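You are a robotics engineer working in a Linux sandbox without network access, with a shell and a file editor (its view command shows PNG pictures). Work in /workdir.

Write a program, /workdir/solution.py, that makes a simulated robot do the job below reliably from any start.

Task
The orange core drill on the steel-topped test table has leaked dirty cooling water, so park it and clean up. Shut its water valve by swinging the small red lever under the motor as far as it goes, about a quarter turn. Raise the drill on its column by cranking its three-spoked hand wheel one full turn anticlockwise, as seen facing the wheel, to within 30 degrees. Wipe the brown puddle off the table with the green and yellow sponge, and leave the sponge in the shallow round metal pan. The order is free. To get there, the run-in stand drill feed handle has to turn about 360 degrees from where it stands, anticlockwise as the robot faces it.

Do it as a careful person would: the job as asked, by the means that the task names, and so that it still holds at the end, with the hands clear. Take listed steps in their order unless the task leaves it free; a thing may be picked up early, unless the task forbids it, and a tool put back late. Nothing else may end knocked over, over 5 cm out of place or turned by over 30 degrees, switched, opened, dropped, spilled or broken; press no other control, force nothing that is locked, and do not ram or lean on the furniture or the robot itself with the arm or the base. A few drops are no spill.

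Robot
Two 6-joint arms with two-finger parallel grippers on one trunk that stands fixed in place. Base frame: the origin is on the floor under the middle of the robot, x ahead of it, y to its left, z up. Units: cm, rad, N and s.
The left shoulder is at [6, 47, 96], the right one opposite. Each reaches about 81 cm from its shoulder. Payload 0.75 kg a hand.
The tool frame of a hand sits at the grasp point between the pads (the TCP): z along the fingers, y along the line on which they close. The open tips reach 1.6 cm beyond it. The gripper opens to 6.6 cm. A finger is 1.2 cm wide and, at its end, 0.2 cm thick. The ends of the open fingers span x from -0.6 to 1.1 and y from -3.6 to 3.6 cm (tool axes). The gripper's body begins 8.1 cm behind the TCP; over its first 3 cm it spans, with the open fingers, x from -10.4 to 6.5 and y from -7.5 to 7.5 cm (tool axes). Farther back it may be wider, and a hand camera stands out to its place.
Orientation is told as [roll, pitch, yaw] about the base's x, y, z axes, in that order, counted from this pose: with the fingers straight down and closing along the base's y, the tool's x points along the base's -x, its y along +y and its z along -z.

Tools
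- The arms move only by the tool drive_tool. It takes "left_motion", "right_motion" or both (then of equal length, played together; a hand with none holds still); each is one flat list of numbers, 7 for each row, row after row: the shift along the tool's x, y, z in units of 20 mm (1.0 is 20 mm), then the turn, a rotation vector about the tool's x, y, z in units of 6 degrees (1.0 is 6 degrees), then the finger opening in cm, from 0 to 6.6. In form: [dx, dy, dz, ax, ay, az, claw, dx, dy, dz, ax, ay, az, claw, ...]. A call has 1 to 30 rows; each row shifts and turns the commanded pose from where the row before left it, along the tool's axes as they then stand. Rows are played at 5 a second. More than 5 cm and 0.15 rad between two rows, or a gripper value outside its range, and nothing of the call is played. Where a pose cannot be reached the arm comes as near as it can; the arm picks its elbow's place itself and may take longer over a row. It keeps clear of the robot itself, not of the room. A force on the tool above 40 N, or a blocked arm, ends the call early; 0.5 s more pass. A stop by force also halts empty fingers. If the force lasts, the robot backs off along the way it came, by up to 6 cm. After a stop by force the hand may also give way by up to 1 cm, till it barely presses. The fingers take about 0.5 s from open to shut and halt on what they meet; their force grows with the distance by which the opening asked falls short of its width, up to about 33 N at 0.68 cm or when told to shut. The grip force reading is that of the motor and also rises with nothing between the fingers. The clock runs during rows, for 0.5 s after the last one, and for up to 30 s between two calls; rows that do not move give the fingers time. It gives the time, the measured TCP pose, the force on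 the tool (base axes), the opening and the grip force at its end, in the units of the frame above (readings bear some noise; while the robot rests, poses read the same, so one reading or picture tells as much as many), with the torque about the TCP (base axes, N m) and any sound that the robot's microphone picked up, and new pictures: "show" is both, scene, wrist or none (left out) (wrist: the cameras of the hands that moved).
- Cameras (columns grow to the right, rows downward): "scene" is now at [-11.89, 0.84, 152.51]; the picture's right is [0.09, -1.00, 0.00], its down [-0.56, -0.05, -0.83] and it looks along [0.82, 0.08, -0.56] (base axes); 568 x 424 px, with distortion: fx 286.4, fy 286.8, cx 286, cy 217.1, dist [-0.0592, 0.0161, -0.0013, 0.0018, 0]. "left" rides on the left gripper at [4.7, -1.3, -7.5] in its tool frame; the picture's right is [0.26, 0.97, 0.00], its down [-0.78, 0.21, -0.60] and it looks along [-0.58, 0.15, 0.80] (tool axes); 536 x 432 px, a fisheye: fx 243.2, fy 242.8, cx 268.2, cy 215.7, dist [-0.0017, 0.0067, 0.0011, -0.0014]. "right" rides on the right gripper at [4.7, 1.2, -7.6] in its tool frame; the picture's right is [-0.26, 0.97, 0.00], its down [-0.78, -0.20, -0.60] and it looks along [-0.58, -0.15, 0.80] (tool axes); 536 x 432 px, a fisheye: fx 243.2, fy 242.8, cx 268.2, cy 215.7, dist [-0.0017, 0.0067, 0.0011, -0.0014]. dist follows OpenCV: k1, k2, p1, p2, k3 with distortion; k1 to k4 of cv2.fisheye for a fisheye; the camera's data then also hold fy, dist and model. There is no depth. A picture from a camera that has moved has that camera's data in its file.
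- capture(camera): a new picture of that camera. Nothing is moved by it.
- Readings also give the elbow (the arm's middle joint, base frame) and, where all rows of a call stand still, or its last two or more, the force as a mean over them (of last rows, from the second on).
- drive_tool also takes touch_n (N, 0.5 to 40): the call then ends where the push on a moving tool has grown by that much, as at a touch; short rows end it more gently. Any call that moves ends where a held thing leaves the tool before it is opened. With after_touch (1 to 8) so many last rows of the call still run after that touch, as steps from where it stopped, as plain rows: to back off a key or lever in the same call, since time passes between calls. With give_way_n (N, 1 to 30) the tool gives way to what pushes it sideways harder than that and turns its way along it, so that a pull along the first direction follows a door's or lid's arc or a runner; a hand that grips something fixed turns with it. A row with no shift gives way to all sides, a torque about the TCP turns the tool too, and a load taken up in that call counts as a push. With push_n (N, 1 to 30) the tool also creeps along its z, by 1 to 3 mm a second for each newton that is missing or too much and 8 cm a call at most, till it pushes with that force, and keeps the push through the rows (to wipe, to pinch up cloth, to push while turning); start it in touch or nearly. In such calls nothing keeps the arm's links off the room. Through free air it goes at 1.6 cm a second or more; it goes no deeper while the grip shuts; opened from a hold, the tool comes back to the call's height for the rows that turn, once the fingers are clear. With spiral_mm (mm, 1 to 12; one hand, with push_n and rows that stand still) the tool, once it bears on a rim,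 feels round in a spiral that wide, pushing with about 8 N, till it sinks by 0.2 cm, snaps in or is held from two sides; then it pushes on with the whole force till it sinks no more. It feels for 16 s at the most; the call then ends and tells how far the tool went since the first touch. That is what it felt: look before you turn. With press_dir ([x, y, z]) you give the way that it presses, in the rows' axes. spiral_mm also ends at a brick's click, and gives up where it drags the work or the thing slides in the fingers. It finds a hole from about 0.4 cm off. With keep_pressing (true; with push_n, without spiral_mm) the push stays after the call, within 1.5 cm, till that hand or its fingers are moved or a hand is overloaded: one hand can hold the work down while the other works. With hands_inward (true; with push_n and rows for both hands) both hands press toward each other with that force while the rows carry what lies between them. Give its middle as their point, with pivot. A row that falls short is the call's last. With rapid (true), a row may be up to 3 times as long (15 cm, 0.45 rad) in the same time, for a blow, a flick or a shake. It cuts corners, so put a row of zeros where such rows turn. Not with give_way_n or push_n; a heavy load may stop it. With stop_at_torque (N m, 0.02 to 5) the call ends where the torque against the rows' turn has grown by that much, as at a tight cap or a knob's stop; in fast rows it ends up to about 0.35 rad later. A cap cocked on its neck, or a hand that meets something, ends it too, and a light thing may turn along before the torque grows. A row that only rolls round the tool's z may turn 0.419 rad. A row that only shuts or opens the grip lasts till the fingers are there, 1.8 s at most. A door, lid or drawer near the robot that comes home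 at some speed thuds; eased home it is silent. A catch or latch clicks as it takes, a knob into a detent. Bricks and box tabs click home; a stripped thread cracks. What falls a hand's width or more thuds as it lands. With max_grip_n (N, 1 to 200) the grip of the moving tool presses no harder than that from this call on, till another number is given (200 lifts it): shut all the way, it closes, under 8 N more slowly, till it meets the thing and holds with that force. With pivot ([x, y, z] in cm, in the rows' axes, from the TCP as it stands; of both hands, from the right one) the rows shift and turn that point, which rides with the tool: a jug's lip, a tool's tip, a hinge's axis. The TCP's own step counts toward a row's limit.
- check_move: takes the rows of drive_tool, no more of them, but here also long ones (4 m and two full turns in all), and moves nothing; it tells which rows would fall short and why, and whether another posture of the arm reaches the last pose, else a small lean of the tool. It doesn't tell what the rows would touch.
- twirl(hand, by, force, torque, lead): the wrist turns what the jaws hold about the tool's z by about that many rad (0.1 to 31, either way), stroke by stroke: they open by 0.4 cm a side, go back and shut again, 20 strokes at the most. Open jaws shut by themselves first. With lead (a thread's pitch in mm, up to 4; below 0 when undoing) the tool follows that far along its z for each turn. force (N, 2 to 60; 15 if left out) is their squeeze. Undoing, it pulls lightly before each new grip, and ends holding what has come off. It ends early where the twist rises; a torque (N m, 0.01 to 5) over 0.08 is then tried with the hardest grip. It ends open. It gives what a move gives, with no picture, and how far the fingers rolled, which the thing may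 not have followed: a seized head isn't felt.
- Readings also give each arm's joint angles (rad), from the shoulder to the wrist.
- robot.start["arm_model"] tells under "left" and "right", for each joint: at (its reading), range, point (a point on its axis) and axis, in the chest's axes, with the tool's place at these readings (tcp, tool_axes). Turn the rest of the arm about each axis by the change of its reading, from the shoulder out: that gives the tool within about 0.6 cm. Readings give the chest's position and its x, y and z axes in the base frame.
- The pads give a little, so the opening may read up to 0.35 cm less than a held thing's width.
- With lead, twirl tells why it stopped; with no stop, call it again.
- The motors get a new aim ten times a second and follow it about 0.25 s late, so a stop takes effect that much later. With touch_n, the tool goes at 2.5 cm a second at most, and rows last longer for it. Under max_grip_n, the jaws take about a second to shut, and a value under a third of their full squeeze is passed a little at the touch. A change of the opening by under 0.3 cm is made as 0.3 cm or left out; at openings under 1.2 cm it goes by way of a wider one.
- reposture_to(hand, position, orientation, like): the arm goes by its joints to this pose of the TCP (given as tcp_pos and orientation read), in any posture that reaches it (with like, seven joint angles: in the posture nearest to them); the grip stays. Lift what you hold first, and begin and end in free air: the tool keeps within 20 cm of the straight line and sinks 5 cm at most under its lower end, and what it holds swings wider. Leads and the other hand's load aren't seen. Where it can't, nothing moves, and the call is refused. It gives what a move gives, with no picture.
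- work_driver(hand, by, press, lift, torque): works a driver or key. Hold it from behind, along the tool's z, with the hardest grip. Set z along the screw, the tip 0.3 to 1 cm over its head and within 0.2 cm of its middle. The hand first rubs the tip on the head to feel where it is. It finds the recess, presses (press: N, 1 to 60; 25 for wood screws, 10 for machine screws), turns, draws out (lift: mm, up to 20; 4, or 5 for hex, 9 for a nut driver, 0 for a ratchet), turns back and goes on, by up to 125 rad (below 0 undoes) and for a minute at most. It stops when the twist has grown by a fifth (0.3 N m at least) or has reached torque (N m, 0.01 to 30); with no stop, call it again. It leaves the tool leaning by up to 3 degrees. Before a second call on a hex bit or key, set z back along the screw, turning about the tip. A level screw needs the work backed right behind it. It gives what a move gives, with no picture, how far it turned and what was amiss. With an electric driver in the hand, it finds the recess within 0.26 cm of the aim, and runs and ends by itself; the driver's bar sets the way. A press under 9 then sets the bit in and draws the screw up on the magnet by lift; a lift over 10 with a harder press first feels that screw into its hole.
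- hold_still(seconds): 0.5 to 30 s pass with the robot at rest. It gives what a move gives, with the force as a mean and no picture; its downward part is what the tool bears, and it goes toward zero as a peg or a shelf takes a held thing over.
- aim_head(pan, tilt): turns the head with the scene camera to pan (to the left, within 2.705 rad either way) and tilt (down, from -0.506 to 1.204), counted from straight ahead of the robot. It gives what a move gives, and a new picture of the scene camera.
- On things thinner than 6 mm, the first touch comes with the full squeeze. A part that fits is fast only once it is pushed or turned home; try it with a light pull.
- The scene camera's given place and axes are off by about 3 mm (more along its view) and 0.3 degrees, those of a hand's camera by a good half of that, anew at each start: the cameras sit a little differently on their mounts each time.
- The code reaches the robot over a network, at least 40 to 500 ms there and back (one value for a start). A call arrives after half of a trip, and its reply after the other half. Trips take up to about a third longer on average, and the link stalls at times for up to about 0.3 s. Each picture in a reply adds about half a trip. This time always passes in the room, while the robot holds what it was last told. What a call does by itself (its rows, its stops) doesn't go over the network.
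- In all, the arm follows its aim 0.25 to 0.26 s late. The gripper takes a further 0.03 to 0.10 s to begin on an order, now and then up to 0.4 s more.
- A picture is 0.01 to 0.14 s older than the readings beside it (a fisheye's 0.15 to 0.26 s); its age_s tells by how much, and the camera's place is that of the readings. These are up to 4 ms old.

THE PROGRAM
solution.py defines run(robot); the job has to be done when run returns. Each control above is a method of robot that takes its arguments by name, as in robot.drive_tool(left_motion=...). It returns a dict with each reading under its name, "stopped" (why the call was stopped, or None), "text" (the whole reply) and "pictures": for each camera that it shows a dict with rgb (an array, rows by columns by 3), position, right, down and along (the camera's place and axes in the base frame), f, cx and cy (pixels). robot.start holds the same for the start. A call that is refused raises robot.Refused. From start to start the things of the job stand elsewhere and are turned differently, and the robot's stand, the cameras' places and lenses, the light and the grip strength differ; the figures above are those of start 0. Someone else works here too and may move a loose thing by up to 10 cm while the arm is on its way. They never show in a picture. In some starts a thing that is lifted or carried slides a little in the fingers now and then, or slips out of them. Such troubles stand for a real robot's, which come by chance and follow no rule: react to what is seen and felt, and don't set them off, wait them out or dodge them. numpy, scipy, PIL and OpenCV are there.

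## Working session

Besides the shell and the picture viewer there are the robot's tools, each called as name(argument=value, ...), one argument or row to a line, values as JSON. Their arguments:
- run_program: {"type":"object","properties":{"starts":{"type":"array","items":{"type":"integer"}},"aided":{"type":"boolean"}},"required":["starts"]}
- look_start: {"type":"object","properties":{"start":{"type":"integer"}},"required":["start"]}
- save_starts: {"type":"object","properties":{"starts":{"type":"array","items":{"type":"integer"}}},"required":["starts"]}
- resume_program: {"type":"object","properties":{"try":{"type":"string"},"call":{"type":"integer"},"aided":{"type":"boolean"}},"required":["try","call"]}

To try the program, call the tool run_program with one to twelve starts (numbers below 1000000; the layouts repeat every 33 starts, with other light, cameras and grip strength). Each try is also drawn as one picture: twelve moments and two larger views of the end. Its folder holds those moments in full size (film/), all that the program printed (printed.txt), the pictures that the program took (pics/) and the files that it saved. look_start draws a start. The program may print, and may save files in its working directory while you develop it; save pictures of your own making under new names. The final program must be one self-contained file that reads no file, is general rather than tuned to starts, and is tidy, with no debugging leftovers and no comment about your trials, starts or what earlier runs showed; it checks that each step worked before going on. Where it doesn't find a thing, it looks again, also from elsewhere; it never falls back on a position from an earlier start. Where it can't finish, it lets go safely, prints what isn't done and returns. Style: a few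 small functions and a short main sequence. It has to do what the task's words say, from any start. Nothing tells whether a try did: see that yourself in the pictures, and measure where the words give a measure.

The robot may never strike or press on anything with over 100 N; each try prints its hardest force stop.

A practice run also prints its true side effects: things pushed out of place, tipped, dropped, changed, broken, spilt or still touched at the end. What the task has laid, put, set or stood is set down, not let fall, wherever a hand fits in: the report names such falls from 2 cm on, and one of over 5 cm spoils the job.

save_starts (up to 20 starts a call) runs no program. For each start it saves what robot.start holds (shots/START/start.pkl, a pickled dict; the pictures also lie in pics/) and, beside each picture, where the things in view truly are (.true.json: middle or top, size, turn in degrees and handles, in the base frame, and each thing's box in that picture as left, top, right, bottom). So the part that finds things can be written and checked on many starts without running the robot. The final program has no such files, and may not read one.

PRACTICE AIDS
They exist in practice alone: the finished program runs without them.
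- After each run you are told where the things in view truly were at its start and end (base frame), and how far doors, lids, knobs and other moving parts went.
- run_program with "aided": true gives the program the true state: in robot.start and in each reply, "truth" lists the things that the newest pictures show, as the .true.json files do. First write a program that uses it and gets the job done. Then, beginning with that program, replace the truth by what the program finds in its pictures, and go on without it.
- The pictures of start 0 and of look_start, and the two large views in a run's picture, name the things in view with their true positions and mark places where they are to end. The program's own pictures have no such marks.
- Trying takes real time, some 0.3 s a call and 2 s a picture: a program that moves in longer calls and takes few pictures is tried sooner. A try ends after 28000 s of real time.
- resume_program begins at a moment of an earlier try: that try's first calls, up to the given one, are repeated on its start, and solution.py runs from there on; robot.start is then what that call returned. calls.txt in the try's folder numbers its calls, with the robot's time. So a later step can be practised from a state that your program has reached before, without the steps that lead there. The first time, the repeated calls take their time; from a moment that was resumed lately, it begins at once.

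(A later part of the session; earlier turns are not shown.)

View /workdir/pics/m.png

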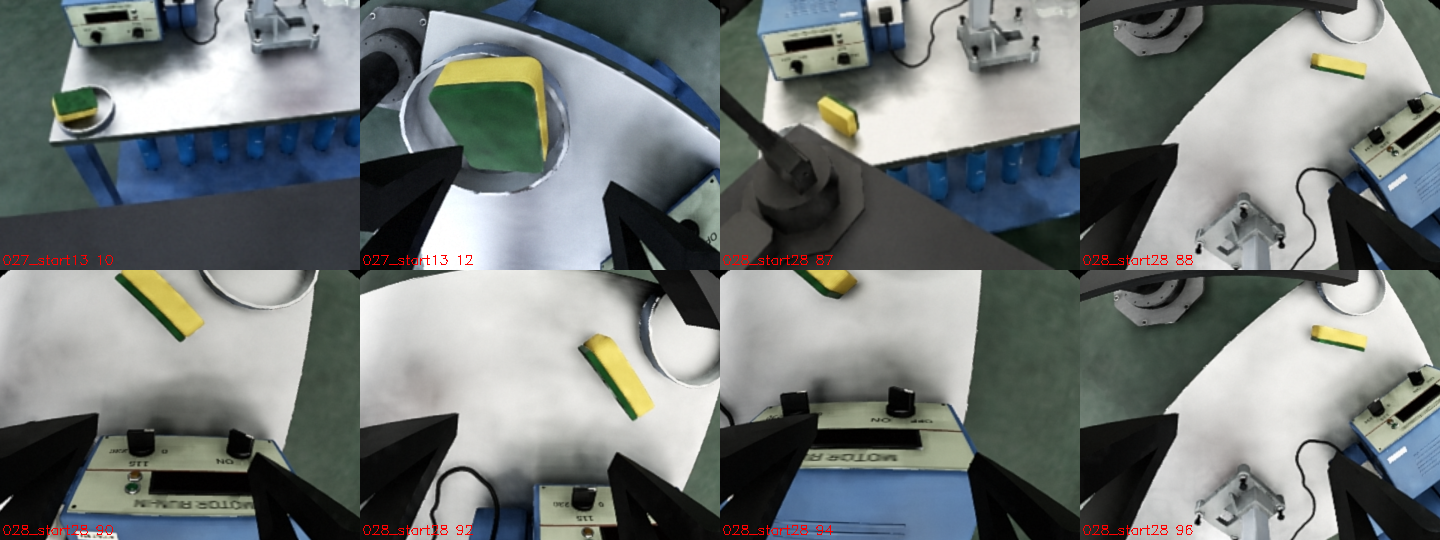

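```bash
cd /workdir; grep -E "STOP|lead" runs/028_start20/log.txt | cut -c1-175 | head -48; cat > dev/e19.py <<'EOF'
EOF
python3 dev/mk.py -
```

```text
   lead 2.4 turned 21.0 [-0.1 -0.  -1.5] dq [-1.3 -3.5 -1.1 -3.  -1.7 -1.3] |F| 26 [-0.4  0.8 -0.3]
   lead 2.0 turned 45.5 [-0.2  0.  -1.4] dq [-0.6 -3.5 -0.9 -4.  -1.4  0.6] |F| 28 [-0.5  1.2 -0.4]
   lead 2.0 turned 69.5 [-0.1  0.1 -1.6] dq [ 0.5 -3.3 -0.7 -4.4 -0.4  1.1] |F| 36 [-0.3  1.2 -1. ]
 24.9 r crank<stroke<raise n10 [-11.6  -9.6 120.3] lag [-1.7  6.2  6.4] F [ 0 -1  0] op 2.2 [ 26  43  54  53 -73 -16] wheel -82 STOP 4 : F at 40 N 
   lead 2.0 turned 75.5 [-0.   0.1 -1.7] dq [ 0.  -0.1  0.2 -0.  -0.1  0.1] |F| 1 [-0.2  1.2 -1.1]
   lead 3.1 turned 98.0 [ 0.   0.2 -2.1] dq [ 2.3 -1.8 -1.1 -4.1  1.6  0.7] |F| 25 [ 0.   0.4 -1.6]
 29.7 r crank<stroke<raise n10 [-11.4  -3.9 123.8] lag [-1.3  8.2  1.6] F [ 0 -1  1] op 2.2 [ 25  43  55  30 -67 -25] wheel -110 STOP 4 : F at 40 N 
   lead 3.1 turned 102.5 [ 0.   0.1 -2.2] dq [-0.  -0.1  0.2 -0.  -0.1  0.1] |F| 2 [ 0.1  0.4 -1.6]
 33.1 r crank<stroke<raise n12 [-11.1  -0.2 124.8] lag [-1.6  4.5  0.6] F [28 12 10] op 2.2 [ 25  43  54  18 -61 -29] wheel -126 STOP 12 : F at 40 N 
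   lead 3.1 turned 118.5 [ 0.3  0.1 -2.2] dq [-0.1 -0.2  0.2 -0.1 -0.1  0.1] |F| 32 [ 0.4 -0.2 -1.2]
 52.7 r crank<stroke<raise n13 [-11.6 -14.  110.5] lag [-1.2 -2.   6. ] F [-4 -2 -2] op 2.2 [ 26  42  51  97 -73   0] wheel -146 STOP 13 : F at 40 N 
   lead 2.0 turned 144.1 [ 0.  -0.  -1.4] dq [-0.  -0.2  0.3 -0.   0.   0.1] |F| 5 [-0.3  0.7 -0.6]
   lead 1.0 turned 169.6 [-0.1  0.  -1.2] dq [-0.3 -3.3 -0.3 -4.6 -1.1  0.6] |F| 21 [-0.4  1.1  0. ]
   lead 1.3 turned 193.1 [-0.1  0.1 -1.4] dq [ 0.9 -2.7 -0.8 -4.7 -0.1  0.8] |F| 20 [-0.3  1.  -0.7]
 60.8 r crank<stroke<raise n10 [-11.6  -9.6 123.6] lag [-1.6  7.1  5.7] F [5 2 2] op 2.3 [ 26  42  50  54 -70 -20] wheel -203 STOP 3 : F at 40 N 
   lead 1.3 turned 197.1 [-0.   0.  -1.5] dq [ 0.1 -0.1  0.3 -0.2 -0.2  0.3] |F| 6 [-0.2  1.  -0.8]
 62.6 r crank<stroke<raise n12 [-11.6  -9.1 124.1] lag [-1.6  7.8  5.2] F [-2 -1  0] op 2.2 [ 26  43  50  52 -69 -21] wheel -206 STOP 5 : F at 40 N 
   lead 1.3 turned 199.6 [ 0.   0.  -1.5] dq [ 0.1 -0.2  0.3 -0.1 -0.1  0.1] |F| 2 [-0.1  0.9 -0.9]
 64.7 r crank<stroke<raise n12 [-11.5  -8.3 124.9] lag [-1.6  7.7  4.3] F [-2 -1  0] op 2.2 [ 25  43  51  47 -68 -23] wheel -210 STOP 7 : F at 40 N 
   lead 1.3 turned 203.6 [ 0.1  0.1 -1.5] dq [-0.  -0.2  0.2 -0.1 -0.2  0.1] |F| 2 [ 0.   0.5 -1.2]
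 67.6 r crank<stroke<raise n12 [-11.4  -5.  126.8] lag [-1.5  5.6  2.3] F [-5 -3  1] op 2.2 [ 25  43  51  35 -64 -27] wheel -225 STOP 11 : F at 40 N 
   lead 1.3 turned 218.6 [ 0.1  0.1 -1.7] dq [ 0.1 -0.1  0.2 -0.  -0.2  0.1] |F| 6 [ 0.2  0.2 -1.2]
 69.2 r crank<stroke<raise n11 [-11.3  -4.5 127.1] lag [-1.2  9.   0.7] F [15  6  6] op 2.2 [ 25  43  50  32 -62 -27] wheel -228 STOP 5 : F at 40 N 
   lead 1.3 turned 220.6 [ 0.3  0.2 -1.7] dq [ 0.  -0.2  0.3 -0.1 -0.1  0.2] |F| 17 [ 0.3 -0.  -1.1]
   lead 3.4 turned 238.6 [ 0.3  0.1 -2. ] dq [ 3.3  0.   0.1 -3.3  1.9  0.5] |F| 25 [ 0.4 -0.3 -0.9]
 74.0 r crank<stroke<raise n4 [-11.1  -0.2 128. ] lag [-0.1  0.   0.9] F [16  7  4] op 2.2 [ 25  42  50  19 -55 -33] wheel -246 STOP 4 : F at 40 N 
   lead 2.0 turned 264.6 [ 0.1 -0.1 -1.1] dq [-1.  -3.5 -1.  -3.9 -1.7 -0.5] |F| 22 [-0.3  0.7 -0.1]
   lead 0.9 turned 290.1 [-0.2 -0.  -0.7] dq [-0.3 -3.1 -1.  -3.8 -0.4  0.1] |F| 20 [-0.4  1.1 -0.2]
 97.6 r crank<stroke<raise n10 [-11.9 -10.3 126.4] lag [-1.8  0.9  4.2] F [19  9  7] op 2.3 [ 26  41  46  57 -68 -22] wheel -320 STOP 10 : F at 40 N 
   lead 0.9 turned 314.6 [-0.2  0.  -1. ] dq [ 0.1 -0.2  0.4 -0.  -0.1  0.2] |F| 22 [-0.4  1.  -0.6]
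 99.3 r crank<stroke<raise n12 [-11.8  -9.7 127. ] lag [-1.3  7.5  5.1] F [14  6  6] op 2.3 [ 25  41  46  54 -67 -23] wheel -324 STOP 5 : F at 40 N 
   lead 0.9 turned 318.1 [-0.1 -0.  -1. ] dq [ 0.1 -0.1  0.2 -0.1 -0.1  0.1] |F| 16 [-0.3  0.9 -0.7]
101.0 r crank<stroke<raise n12 [-11.8  -9.5 127.2] lag [-1.3  8.3  4.8] F [-5 -2 -2] op 2.2 [ 25  41  46  53 -66 -25] wheel -325 STOP 4 : F at 40 N 
   lead 0.9 turned 319.1 [-0.1  0.  -1.1] dq [ 0.  -0.2  0.3 -0.1 -0.   0.3] |F| 6 [-0.3  0.9 -0.8]
103.2 r crank<stroke<raise n12 [-11.8  -7.6 128.7] lag [-1.3  6.8  3.4] F [4 1 3] op 2.2 [ 25  41  46  45 -63 -26] wheel -334 STOP 8 : F at 40 N 
   lead 0.9 turned 327.6 [-0.1  0.1 -1.2] dq [ 0.1 -0.1  0.2  0.  -0.2  0.1] |F| 5 [-0.2  0.7 -0.9]
104.9 r crank<stroke<raise n11 [-11.8  -6.9 129.1] lag [-1.   8.6  2.4] F [16  6  7] op 2.3 [ 25  41  46  43 -62 -26] wheel -337 STOP 4 : F at 40 N 
   lead 0.9 turned 330.6 [-0.1  0.2 -1.2] dq [ 0.1 -0.1  0.2  0.1 -0.1 -0. ] |F| 18 [-0.2  0.7 -0.8]
106.6 r crank<stroke<raise n11 [-11.7  -6.1 129.6] lag [-0.9  8.6  1.7] F [6 3 3] op 2.2 [ 25  41  47  38 -61 -27] wheel -341 STOP 5 : F at 40 N 
   lead 0.9 turned 334.1 [-0.1  0.2 -1.2] dq [-0.1 -0.2  0.4 -0.1 -0.1  0.3] |F| 8 [-0.   0.3 -1. ]
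108.3 r crank<stroke<raise n11 [-11.7  -5.3 130. ] lag [-0.9  8.5  1. ] F [18  7  9] op 2.3 [ 25  42  46  37 -60 -28] wheel -344 STOP 5 : F at 40 N 
   lead 0.9 turned 337.6 [-0.   0.1 -1.2] dq [ 0.  -0.1  0.1 -0.1 -0.1  0.1] |F| 21 [-0.   0.5 -0.8]
110.2 r crank<stroke<raise n11 [-11.6  -4.4 130.4] lag [-0.9  7.6  0.6] F [12  5  5] op 2.2 [ 25  41  46  32 -58 -29] wheel -349 STOP 6 : F at 40 N 
   lead 0.9 turned 341.6 [ 0.   0.2 -1.3] dq [ 0.  -0.   0.1 -0.1 -0.1  0.2] |F| 14 [ 0.1  0.1 -1. ]
111.6 r crank<stroke<raise n7 [-11.6  -4.4 130.4] lag [-1.   7.6  0.6] F [17  8  6] op 2.2 [ 25  42  46  32 -58 -29] wheel -348 STOP 3 : F at 40 N 
   lead 0.9 turned 341.6 [ 0.   0.2 -1.3] dq [-0.1 -0.2  0.2 -0.1 -0.   0.1] |F| 20 [ 0.1  0.2 -0.9]
114.3 r crank<stroke<raise n7 [-11.4  -1.  131.3] lag [-1.2  4.2 -0.3] F [19  8  6] op 2.2 [ 24  41  45  21 -51 -31] wheel -362 STOP 7 : F at 40 N 
   lead 0.9 turned 355.6 [ 0.2  0.1 -1.5] dq [ 0.1 -0.   0.2 -0.2 -0.2  0.2] |F| 21 [ 0.3 -0.2 -0.5]
```

run_program(
  starts=[28,6,9,4,2,26],
  aided=true,
)

```text
start 28: the program ran to its end; ended at 300 s after 176 calls; force stops 0; side effects: sponge tipped; picture: runs/030_start28/film.png
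truly, at the start (base frame, cm): run-in stand drill water valve middle [74.9, 35.9, 92.1], turned to 80.0 degrees (shut 0.0, open 80.0); run-in stand drill feed handle middle [63.9, 36.8, 108.5], turned to 0.1 degrees (shut 0.0, open 360.0); sponge middle [24.1, 76.2, 73.6]; drip pan middle [16.6, 63.3, 73.5], turned -45.0 degrees; run-in stand drill carriage lock middle [62.5, 50.6, 109.0], turned to 0.0 degrees (shut 0.0, open 180.0); run-in stand drill plug middle [53.6, 66.3, 86.0], turned -45.0 degrees; run-in stand drill switch middle [71.7, 41.8, 123.3], turned to -25.0 degrees (shut -25.0, open 25.0)
truly, at the end (base frame, cm): run-in stand drill water valve middle [73.7, 37.1, 103.0], turned to 0.0 degrees (shut 0.0, open 80.0); run-in stand drill feed handle middle [63.9, 36.8, 117.2], turned to -354.4 degrees (shut 0.0, open 360.0); sponge middle [18.0, 62.8, 77.0]; drip pan middle [15.7, 63.6, 73.5], turned -42.0 degrees; run-in stand drill carriage lock middle [62.5, 50.6, 117.7], turned to -0.0 degrees (shut 0.0, open 180.0); run-in stand drill plug middle [53.6, 66.3, 86.0], turned -45.0 degrees
truly, parts that move: run-in stand drill water valve turns from 0 (shut) to 80 (open) degrees: 80 at the start, -0 to 80 on the way, 0 at the end; run-in stand drill feed handle turns from 0 (shut) to 360 (open) degrees: 0.1 at the start, -355.9 to 0.8 on the way, -354.4 at the end; run-in stand drill carriage lock turns from 0 (shut) to 180 (open) degrees: 0 at the start, 0 to 0 on the way, -0 at the end; run-in stand drill switch turns from -25 (shut) to 25 (open) degrees: -25 at the start, -25 to -25 on the way, -25 at the end; run-in stand drill carriage slides from 0 (shut) to 260 (open) mm: -0 at the start, -0.2 to 87 on the way, 86.6 at the end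; run-in stand volts dial turns from 0 (shut) to 180 (open) degrees: 0 at the start, 0 to 0 on the way, 0 at the end; run-in stand drill spindle turns from 0 (shut) to 360 (open) degrees: 0 at the start, 0 to 0 on the way, 0 at the end; run-in stand power switch turns from 0 (shut) to 90 (open) degrees: 0 at the start, 0 to 0 on the way, 0 at the end
solution.py:374: UserWarning: Gimbal lock detected. Setting third angle to zero since it is not possible to uniquely determine all angles.
  if all(map(self.swing, stops)):

start 6: the program ran to its end; ended at 60 s after 38 calls; force stops 1, the hardest at 40 N; side effects: sponge was laid on the spill, not wiped over it; picture: runs/030_start6/film.png
truly, at the start (base frame, cm): run-in stand drill water valve middle [25.3, -71.3, 92.1], turned to 80.0 degrees (shut 0.0, open 80.0); run-in stand drill feed handle middle [26.2, -60.4, 108.5], turned to 0.1 degrees (shut 0.0, open 360.0); sponge middle [61.3, -22.1, 73.6]; drip pan middle [52.7, -13.1, 73.5], turned -135.0 degrees; run-in stand drill carriage lock middle [40.0, -59.0, 109.0], turned to 0.0 degrees (shut 0.0, open 180.0); run-in stand drill carriage middle [27.4, -71.6, 110.5], slid to -0.0 (shut 0.0, open 26.0); run-in stand drill plug middle [55.7, -50.1, 86.0], turned -135.0 degrees; run-in stand drill cord middle [46.6, -67.5, 84.8]; run-in stand drill spindle middle [22.6, -76.4, 88.0], turned to 0.0 degrees (shut 0.0, open 360.0)
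truly, at the end (base frame, cm): run-in stand drill water valve middle [26.5, -70.2, 94.3], turned to 0.0 degrees (shut 0.0, open 80.0); run-in stand drill feed handle middle [26.2, -60.4, 108.5], turned to 1.6 degrees (shut 0.0, open 360.0); sponge middle [61.3, -22.1, 73.6]; drip pan middle [52.7, -13.1, 73.5], turned -135.0 degrees; run-in stand drill spindle middle [22.6, -76.4, 88.0], turned to 0.0 degrees (shut 0.0, open 360.0); run-in stand drill carriage middle [27.4, -71.6, 110.5], slid to -0.04 (shut 0.0, open 26.0); run-in stand drill cord middle [46.6, -67.5, 84.8]; safety goggles middle [26.2, -95.5, 75.7], turned -150.0 degrees; run-in stand drill carriage lock middle [40.0, -59.0, 109.0], turned to -0.0 degrees (shut 0.0, open 180.0); run-in stand drill switch middle [31.2, -68.2, 123.2], turned to -25.0 degrees (shut -25.0, open 25.0); ear defenders middle [10.6, -105.4, 76.1], turned -115.0 degrees; run-in stand drill plug middle [55.7, -50.1, 86.0], turned -135.0 degrees
truly, parts that move: run-in stand drill water valve turns from 0 (shut) to 80 (open) degrees: 80 at the start, -0 to 80 on the way, 0 at the end; run-in stand drill feed handle turns from 0 (shut) to 360 (open) degrees: 0.1 at the start, 0.1 to 1.6 on the way, 1.6 at the end; run-in stand drill carriage lock turns from 0 (shut) to 180 (open) degrees: 0 at the start, 0 to 0 on the way, -0 at the end; run-in stand drill carriage slides from 0 (shut) to 260 (open) mm: -0 at the start, -0.4 to -0 on the way, -0.4 at the end; run-in stand drill spindle turns from 0 (shut) to 360 (open) degrees: 0 at the start, 0 to 0 on the way, 0 at the end; run-in stand drill switch turns from -25 (shut) to 25 (open) degrees: -25 at the start, -25 to -25 on the way, -25 at the end
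solution.py:374: UserWarning: Gimbal lock detected. Setting third angle to zero since it is not possible to uniquely determine all angles.
  if all(map(self.swing, stops)):

start 9: the program ran to its end; ended at 306 s after 213 calls; force stops 1, the hardest at 40 N; side effects: none; picture: runs/030_start9/film.png
truly, at the start (base frame, cm): run-in stand drill water valve middle [73.3, -37.5, 92.1], turned to 80.0 degrees (shut 0.0, open 80.0); run-in stand drill feed handle middle [66.2, -29.2, 108.5], turned to 0.1 degrees (shut 0.0, open 360.0); sponge middle [71.5, 24.6, 73.6]; drip pan middle [57.4, 23.4, 73.5], turned 178.0 degrees
truly, at the end (base frame, cm): run-in stand drill water valve middle [73.3, -35.9, 103.0], turned to 0.0 degrees (shut 0.0, open 80.0); run-in stand drill feed handle middle [66.2, -29.2, 117.2], turned to -354.4 degrees (shut 0.0, open 360.0); sponge middle [55.8, 23.6, 75.1]; drip pan middle [57.5, 23.8, 73.5], turned 177.0 degrees
truly, parts that move: run-in stand drill water valve turns from 0 (shut) to 80 (open) degrees: 80 at the start, -0 to 80 on the way, 0 at the end; run-in stand drill feed handle turns from 0 (shut) to 360 (open) degrees: 0.1 at the start, -355.2 to 1.1 on the way, -354.4 at the end; run-in stand drill switch turns from -25 (shut) to 25 (open) degrees: -25 at the start, -25 to -25 on the way, -25 at the end; run-in stand drill carriage slides from 0 (shut) to 260 (open) mm: -0 at the start, -0.3 to 86.8 on the way, 86.6 at the end; run-in stand drill carriage lock turns from 0 (shut) to 180 (open) degrees: 0 at the start, 0 to 0 on the way, -0 at the end; run-in stand drill spindle turns from 0 (shut) to 360 (open) degrees: 0 at the start, 0 to 0 on the way, 0 at the end; run-in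 stand power switch turns from 0 (shut) to 90 (open) degrees: 0 at the start, 0 to 0 on the way, 0 at the end; run-in stand volts dial turns from 0 (shut) to 180 (open) degrees: 0 at the start, 0 to 0 on the way, 0 at the end
solution.py:374: UserWarning: Gimbal lock detected. Setting third angle to zero since it is not possible to uniquely determine all angles.
  if all(map(self.swing, stops)):

start 4: the program ran to its end; ended at 278 s after 176 calls; force stops 1, the hardest at 40 N; side effects: none; picture: runs/030_start4/film.png
truly, at the start (base frame, cm): run-in stand drill water valve middle [73.3, -32.5, 92.1], turned to 80.0 degrees (shut 0.0, open 80.0); run-in stand drill feed handle middle [66.2, -24.2, 108.5], turned to 0.1 degrees (shut 0.0, open 360.0); sponge middle [70.1, 21.2, 73.6]; drip pan middle [51.5, 28.0, 73.5], turned -90.0 degrees
truly, at the end (base frame, cm): run-in stand drill water valve middle [73.3, -32.5, 100.7], turned to 80.0 degrees (shut 0.0, open 80.0); run-in stand drill feed handle middle [66.2, -24.2, 117.0], turned to -349.4 degrees (shut 0.0, open 360.0); sponge middle [51.8, 27.6, 73.9]; drip pan middle [51.5, 28.0, 73.5], turned -90.0 degrees
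truly, parts that move: run-in stand drill water valve turns from 0 (shut) to 80 (open) degrees: 80 at the start, 80 to 80 on the way, 80 at the end; run-in stand drill feed handle turns from 0 (shut) to 360 (open) degrees: 0.1 at the start, -349.7 to 0.2 on the way, -349.4 at the end; run-in stand drill switch turns from -25 (shut) to 25 (open) degrees: -25 at the start, -25 to -25 on the way, -25 at the end; run-in stand drill carriage slides from 0 (shut) to 260 (open) mm: -0 at the start, -0.1 to 85.4 on the way, 85.4 at the end; run-in stand drill carriage lock turns from 0 (shut) to 180 (open) degrees: 0 at the start, 0 to 0 on the way, -0 at the end; run-in stand drill spindle turns from 0 (shut) to 360 (open) degrees: 0 at the start, 0 to 0 on the way, 0 at the end; run-in stand volts dial turns from 0 (shut) to 180 (open) degrees: 0 at the start, 0 to 0 on the way, 0 at the end; run-in stand power switch turns from 0 (shut) to 90 (open) degrees: 0 at the start, 0 to 0 on the way, 0 at the end

start 2: the program ran to its end; ended at 250 s after 181 calls; force stops 4, the hardest at 58 N; side effects: none; picture: runs/030_start2/film.png
truly, at the start (base frame, cm): run-in stand drill water valve middle [73.3, -37.5, 92.1], turned to 80.0 degrees (shut 0.0, open 80.0); run-in stand drill feed handle middle [66.2, -29.2, 108.5], turned to 0.1 degrees (shut 0.0, open 360.0); sponge middle [70.6, 23.8, 73.6]; drip pan middle [51.5, 23.0, 73.5], turned -90.0 degrees
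truly, at the end (base frame, cm): run-in stand drill water valve middle [73.3, -35.9, 102.8], turned to 0.0 degrees (shut 0.0, open 80.0); run-in stand drill feed handle middle [66.2, -29.2, 117.0], turned to -349.6 degrees (shut 0.0, open 360.0); sponge middle [51.5, 23.1, 73.9]; drip pan middle [51.5, 23.0, 73.5], turned -90.0 degrees
truly, parts that move: run-in stand drill water valve turns from 0 (shut) to 80 (open) degrees: 80 at the start, -0 to 80 on the way, 0 at the end; run-in stand drill feed handle turns from 0 (shut) to 360 (open) degrees: 0.1 at the start, -351.1 to 1.1 on the way, -349.6 at the end; run-in stand drill switch turns from -25 (shut) to 25 (open) degrees: -25 at the start, -25 to -25 on the way, -25 at the end; run-in stand drill carriage slides from 0 (shut) to 260 (open) mm: -0 at the start, -0.3 to 85.8 on the way, 85.4 at the end; run-in stand drill carriage lock turns from 0 (shut) to 180 (open) degrees: 0 at the start, 0 to 0 on the way, -0 at the end; run-in stand drill spindle turns from 0 (shut) to 360 (open) degrees: 0 at the start, 0 to 0 on the way, 0 at the end; run-in stand power switch turns from 0 (shut) to 90 (open) degrees: 0 at the start, 0 to 0 on the way, 0 at the end; run-in stand volts dial turns from 0 (shut) to 180 (open) degrees: 0 at the start, 0 to 0 on the way, 0 at the end

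start 26: the program ran to its end; ended at 187 s after 121 calls; force stops 2, the hardest at 40 N; side effects: none; picture: runs/030_start26/film.png
truly, at the start (base frame, cm): run-in stand drill water valve middle [73.3, -32.5, 92.1], turned to 80.0 degrees (shut 0.0, open 80.0); run-in stand drill feed handle middle [66.2, -24.2, 108.5], turned to 0.1 degrees (shut 0.0, open 360.0); sponge middle [68.5, 31.3, 73.6]; drip pan middle [51.5, 28.0, 73.5], turned -90.0 degrees
truly, at the end (base frame, cm): run-in stand drill water valve middle [73.3, -30.9, 103.1], turned to 0.0 degrees (shut 0.0, open 80.0); run-in stand drill feed handle middle [66.2, -24.2, 117.3], turned to -358.8 degrees (shut 0.0, open 360.0); sponge middle [51.5, 28.8, 73.9]; drip pan middle [51.5, 28.0, 73.5], turned -90.0 degrees
truly, parts that move: run-in stand drill water valve turns from 0 (shut) to 80 (open) degrees: 80 at the start, -0 to 80 on the way, 0 at the end; run-in stand drill feed handle turns from 0 (shut) to 360 (open) degrees: 0.1 at the start, -359.5 to 0.4 on the way, -358.8 at the end; run-in stand drill switch turns from -25 (shut) to 25 (open) degrees: -25 at the start, -25 to -25 on the way, -25 at the end; run-in stand drill carriage slides from 0 (shut) to 260 (open) mm: -0 at the start, -0.1 to 87.9 on the way, 87.7 at the end; run-in stand drill carriage lock turns from 0 (shut) to 180 (open) degrees: 0 at the start, 0 to 0 on the way, -0 at the end; run-in stand drill spindle turns from 0 (shut) to 360 (open) degrees: 0 at the start, 0 to 0 on the way, 0 at the end; run-in stand power switch turns from 0 (shut) to 90 (open) degrees: 0 at the start, 0 to 0 on the way, 0 at the end; run-in stand volts dial turns from 0 (shut) to 180 (open)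 degrees: 0 at the start, 0 to 0 on the way, 0 at the end
solution.py:374: UserWarning: Gimbal lock detected. Setting third angle to zero since it is not possible to uniquely determine all angles.
  if all(map(self.swing, stops)):
```

```bash
cd /workdir; ls runs | tail -12; grep -E "REFUSED|Trying|NOT|STOP" runs/030_*/log.txt | cut -c1-260
```

```text
028_start13
028_start20
028_start28
028_start5
029_start20
029_start28
030_start2
030_start26
030_start28
030_start4
030_start6
030_start9
runs/030_start2/log.txt: 86.8 r crank<stroke<raise n3 [-11.6  -0.8 131.3] lag [-0.  -0.   0.9] F [1 1 1] op 2.2 [ 21  24  76  18 -63 -21] wheel -351 STOP 3 : F at 40 N 
runs/030_start2/log.txt:116.3 r move<shut_valve<ca n7 [ -3.2  -8.4 100.5] lag [ 0.6 -1.9  6. ] F [-3  2 -1] op 6.6 [ 16  43  84  37 -59 121] valve 0.0 STOP 7 : F at 58 N 
runs/030_start2/log.txt:119.2 r move<shut_valve<ca n2 [ -3.4  -9.7 101.6] lag [-0.1 -1.7  3.5] F [ 2  1 -2] op 6.6 [ 15  41  86  34 -59 122] valve 0.0 STOP 2 : F at 40 N 
runs/030_start2/log.txt:125.6 r move<shut_valve<ca n1 [ -3.2  -9.9 101.2] lag [ 0.5 -1.1  3.4] F [4 3 0] op 6.6 [ 15  42  85  35 -60 123] valve 0.0 STOP 1 : F at 40 N 
runs/030_start2/log.txt:Trying again to shut the water valve: the water valve is not shut.
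runs/030_start2/log.txt:NOT DONE: could not shut the water valve: the water valve is not shut.
runs/030_start2/log.txt:198.4 l grip<take<use_spon n3 [-7.1 57.  74.8] lag [ 0.5 -0.2  0.9] F [-10   1   1] op 3.7 [-12  61  57 -34  38  62] sp [-6.8 56.6 73.7] -49 STOP 3 : the held thing left the tool; the commanded pose is now the m
runs/030_start26/log.txt: 28.7 r crank<stroke<raise n10 [-11.3  -6.  122.8] lag [-1.7  2.6  3.2] F [2 2 1] op 2.2 [ 27  31  77  37 -77 -17] wheel -96 STOP 10 : F at 40 N 
runs/030_start26/log.txt: 89.2 r crank<stroke<raise n3 [-11.2  -0.6 130.8] lag [-0.  0.  1.] F [3 3 1] op 2.2 [ 27  28  69  22 -62 -31] wheel -360 STOP 3 : F at 40 N 
runs/030_start26/log.txt:139.8 l grip<take<use_spon n3 [-6.  55.8 74.9] lag [0.6 0.  0.8] F [-6  2  1] op 3.5 [-22  61  58  40  41 -64] sp [-5.6 56.  73.7] 20 STOP 1 : the held thing left the tool; the commanded pose is now the m
runs/030_start28/log.txt:198.4 l grip<take<use_spon n3 [-9.3 55.7 75. ] lag [-0.  -0.1  0. ] F [2 0 2] op 3.5 [ 73  33 116 -36  50 140] sp [-9.5 55.7 73.6] -87 STOP 2 : the held thing left the tool; the commanded pose is now the m
runs/030_start28/log.txt:Trying again to wipe up and leave the sponge in the pan: the sponge was not found.
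runs/030_start28/log.txt:NOT DONE: could not wipe up and leave the sponge in the pan: the sponge was not found.
runs/030_start4/log.txt:Trying again to shut the water valve: the water valve is not shut.
runs/030_start4/log.txt:NOT DONE: could not shut the water valve: the water valve is not shut.
runs/030_start4/log.txt:248.8 l wipe<use_sponge<cl n3 [-13.   42.4  74. ] lag [ 0.6 -0.9 -0.4] F [18 -7 -1] op 3.8 [-23  57  68 -35  28  54] sp [-12.3  42.   73.5] -47 STOP 3 : F at 40 N 
runs/030_start6/log.txt:Trying again to raise the drill: no free way for the right arm.
runs/030_start6/log.txt:NOT DONE: could not raise the drill: no free way for the right arm.
runs/030_start6/log.txt: 39.6 r push_lever<shut_va n25 [-1.4 -3.4 92.5] lag [-0.   1.3  2.7] F [ 1  0 -1] op 0.0 [-80  28 153 106  98   4] valve 3.9 STOP 24 : F at 40 N 
runs/030_start6/log.txt: 57.3 r push_lever<shut_va n4 [-7.  -5.8 93.5] lag [-0.6 -0.1 -0.3] F [ 5 -4  7] op 0.0 [-98  22 164  97  96  -7] valve 0.0 STOP short
runs/030_start6/log.txt:Trying again to take the hand clear of the drill: no free way for the right arm.
runs/030_start6/log.txt:NOT DONE: could not take the hand clear of the drill: no free way for the right arm.
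runs/030_start6/log.txt:Trying again to wipe up and leave the sponge in the pan: no free way for the right arm.
runs/030_start6/log.txt:NOT DONE: could not wipe up and leave the sponge in the pan: no free way for the right arm.
runs/030_start6/log.txt:Trying again to take the hand clear of the table: no free way for the right arm.
runs/030_start6/log.txt:NOT DONE: could not take the hand clear of the table: no free way for the right arm.
runs/030_start9/log.txt: 94.6 r crank<stroke<raise n3 [-11.2  -1.1 130.5] lag [-0. -0.  1.] F [-6 -1 -3] op 2.2 [ 22  26  74  19 -63 -22] wheel -355 STOP 3 : F at 40 N 
runs/030_start9/log.txt:251.8 l grip<take<use_spon n3 [-8.2 42.3 74.4] lag [ 0.3 -0.3  0.9] F [-13   6   2] op 3.7 [-28  69  40 -10  39  26] sp [-7.9 41.7 73.7] -41 STOP 2 : the held thing left the tool; the commanded pose is now the m
```

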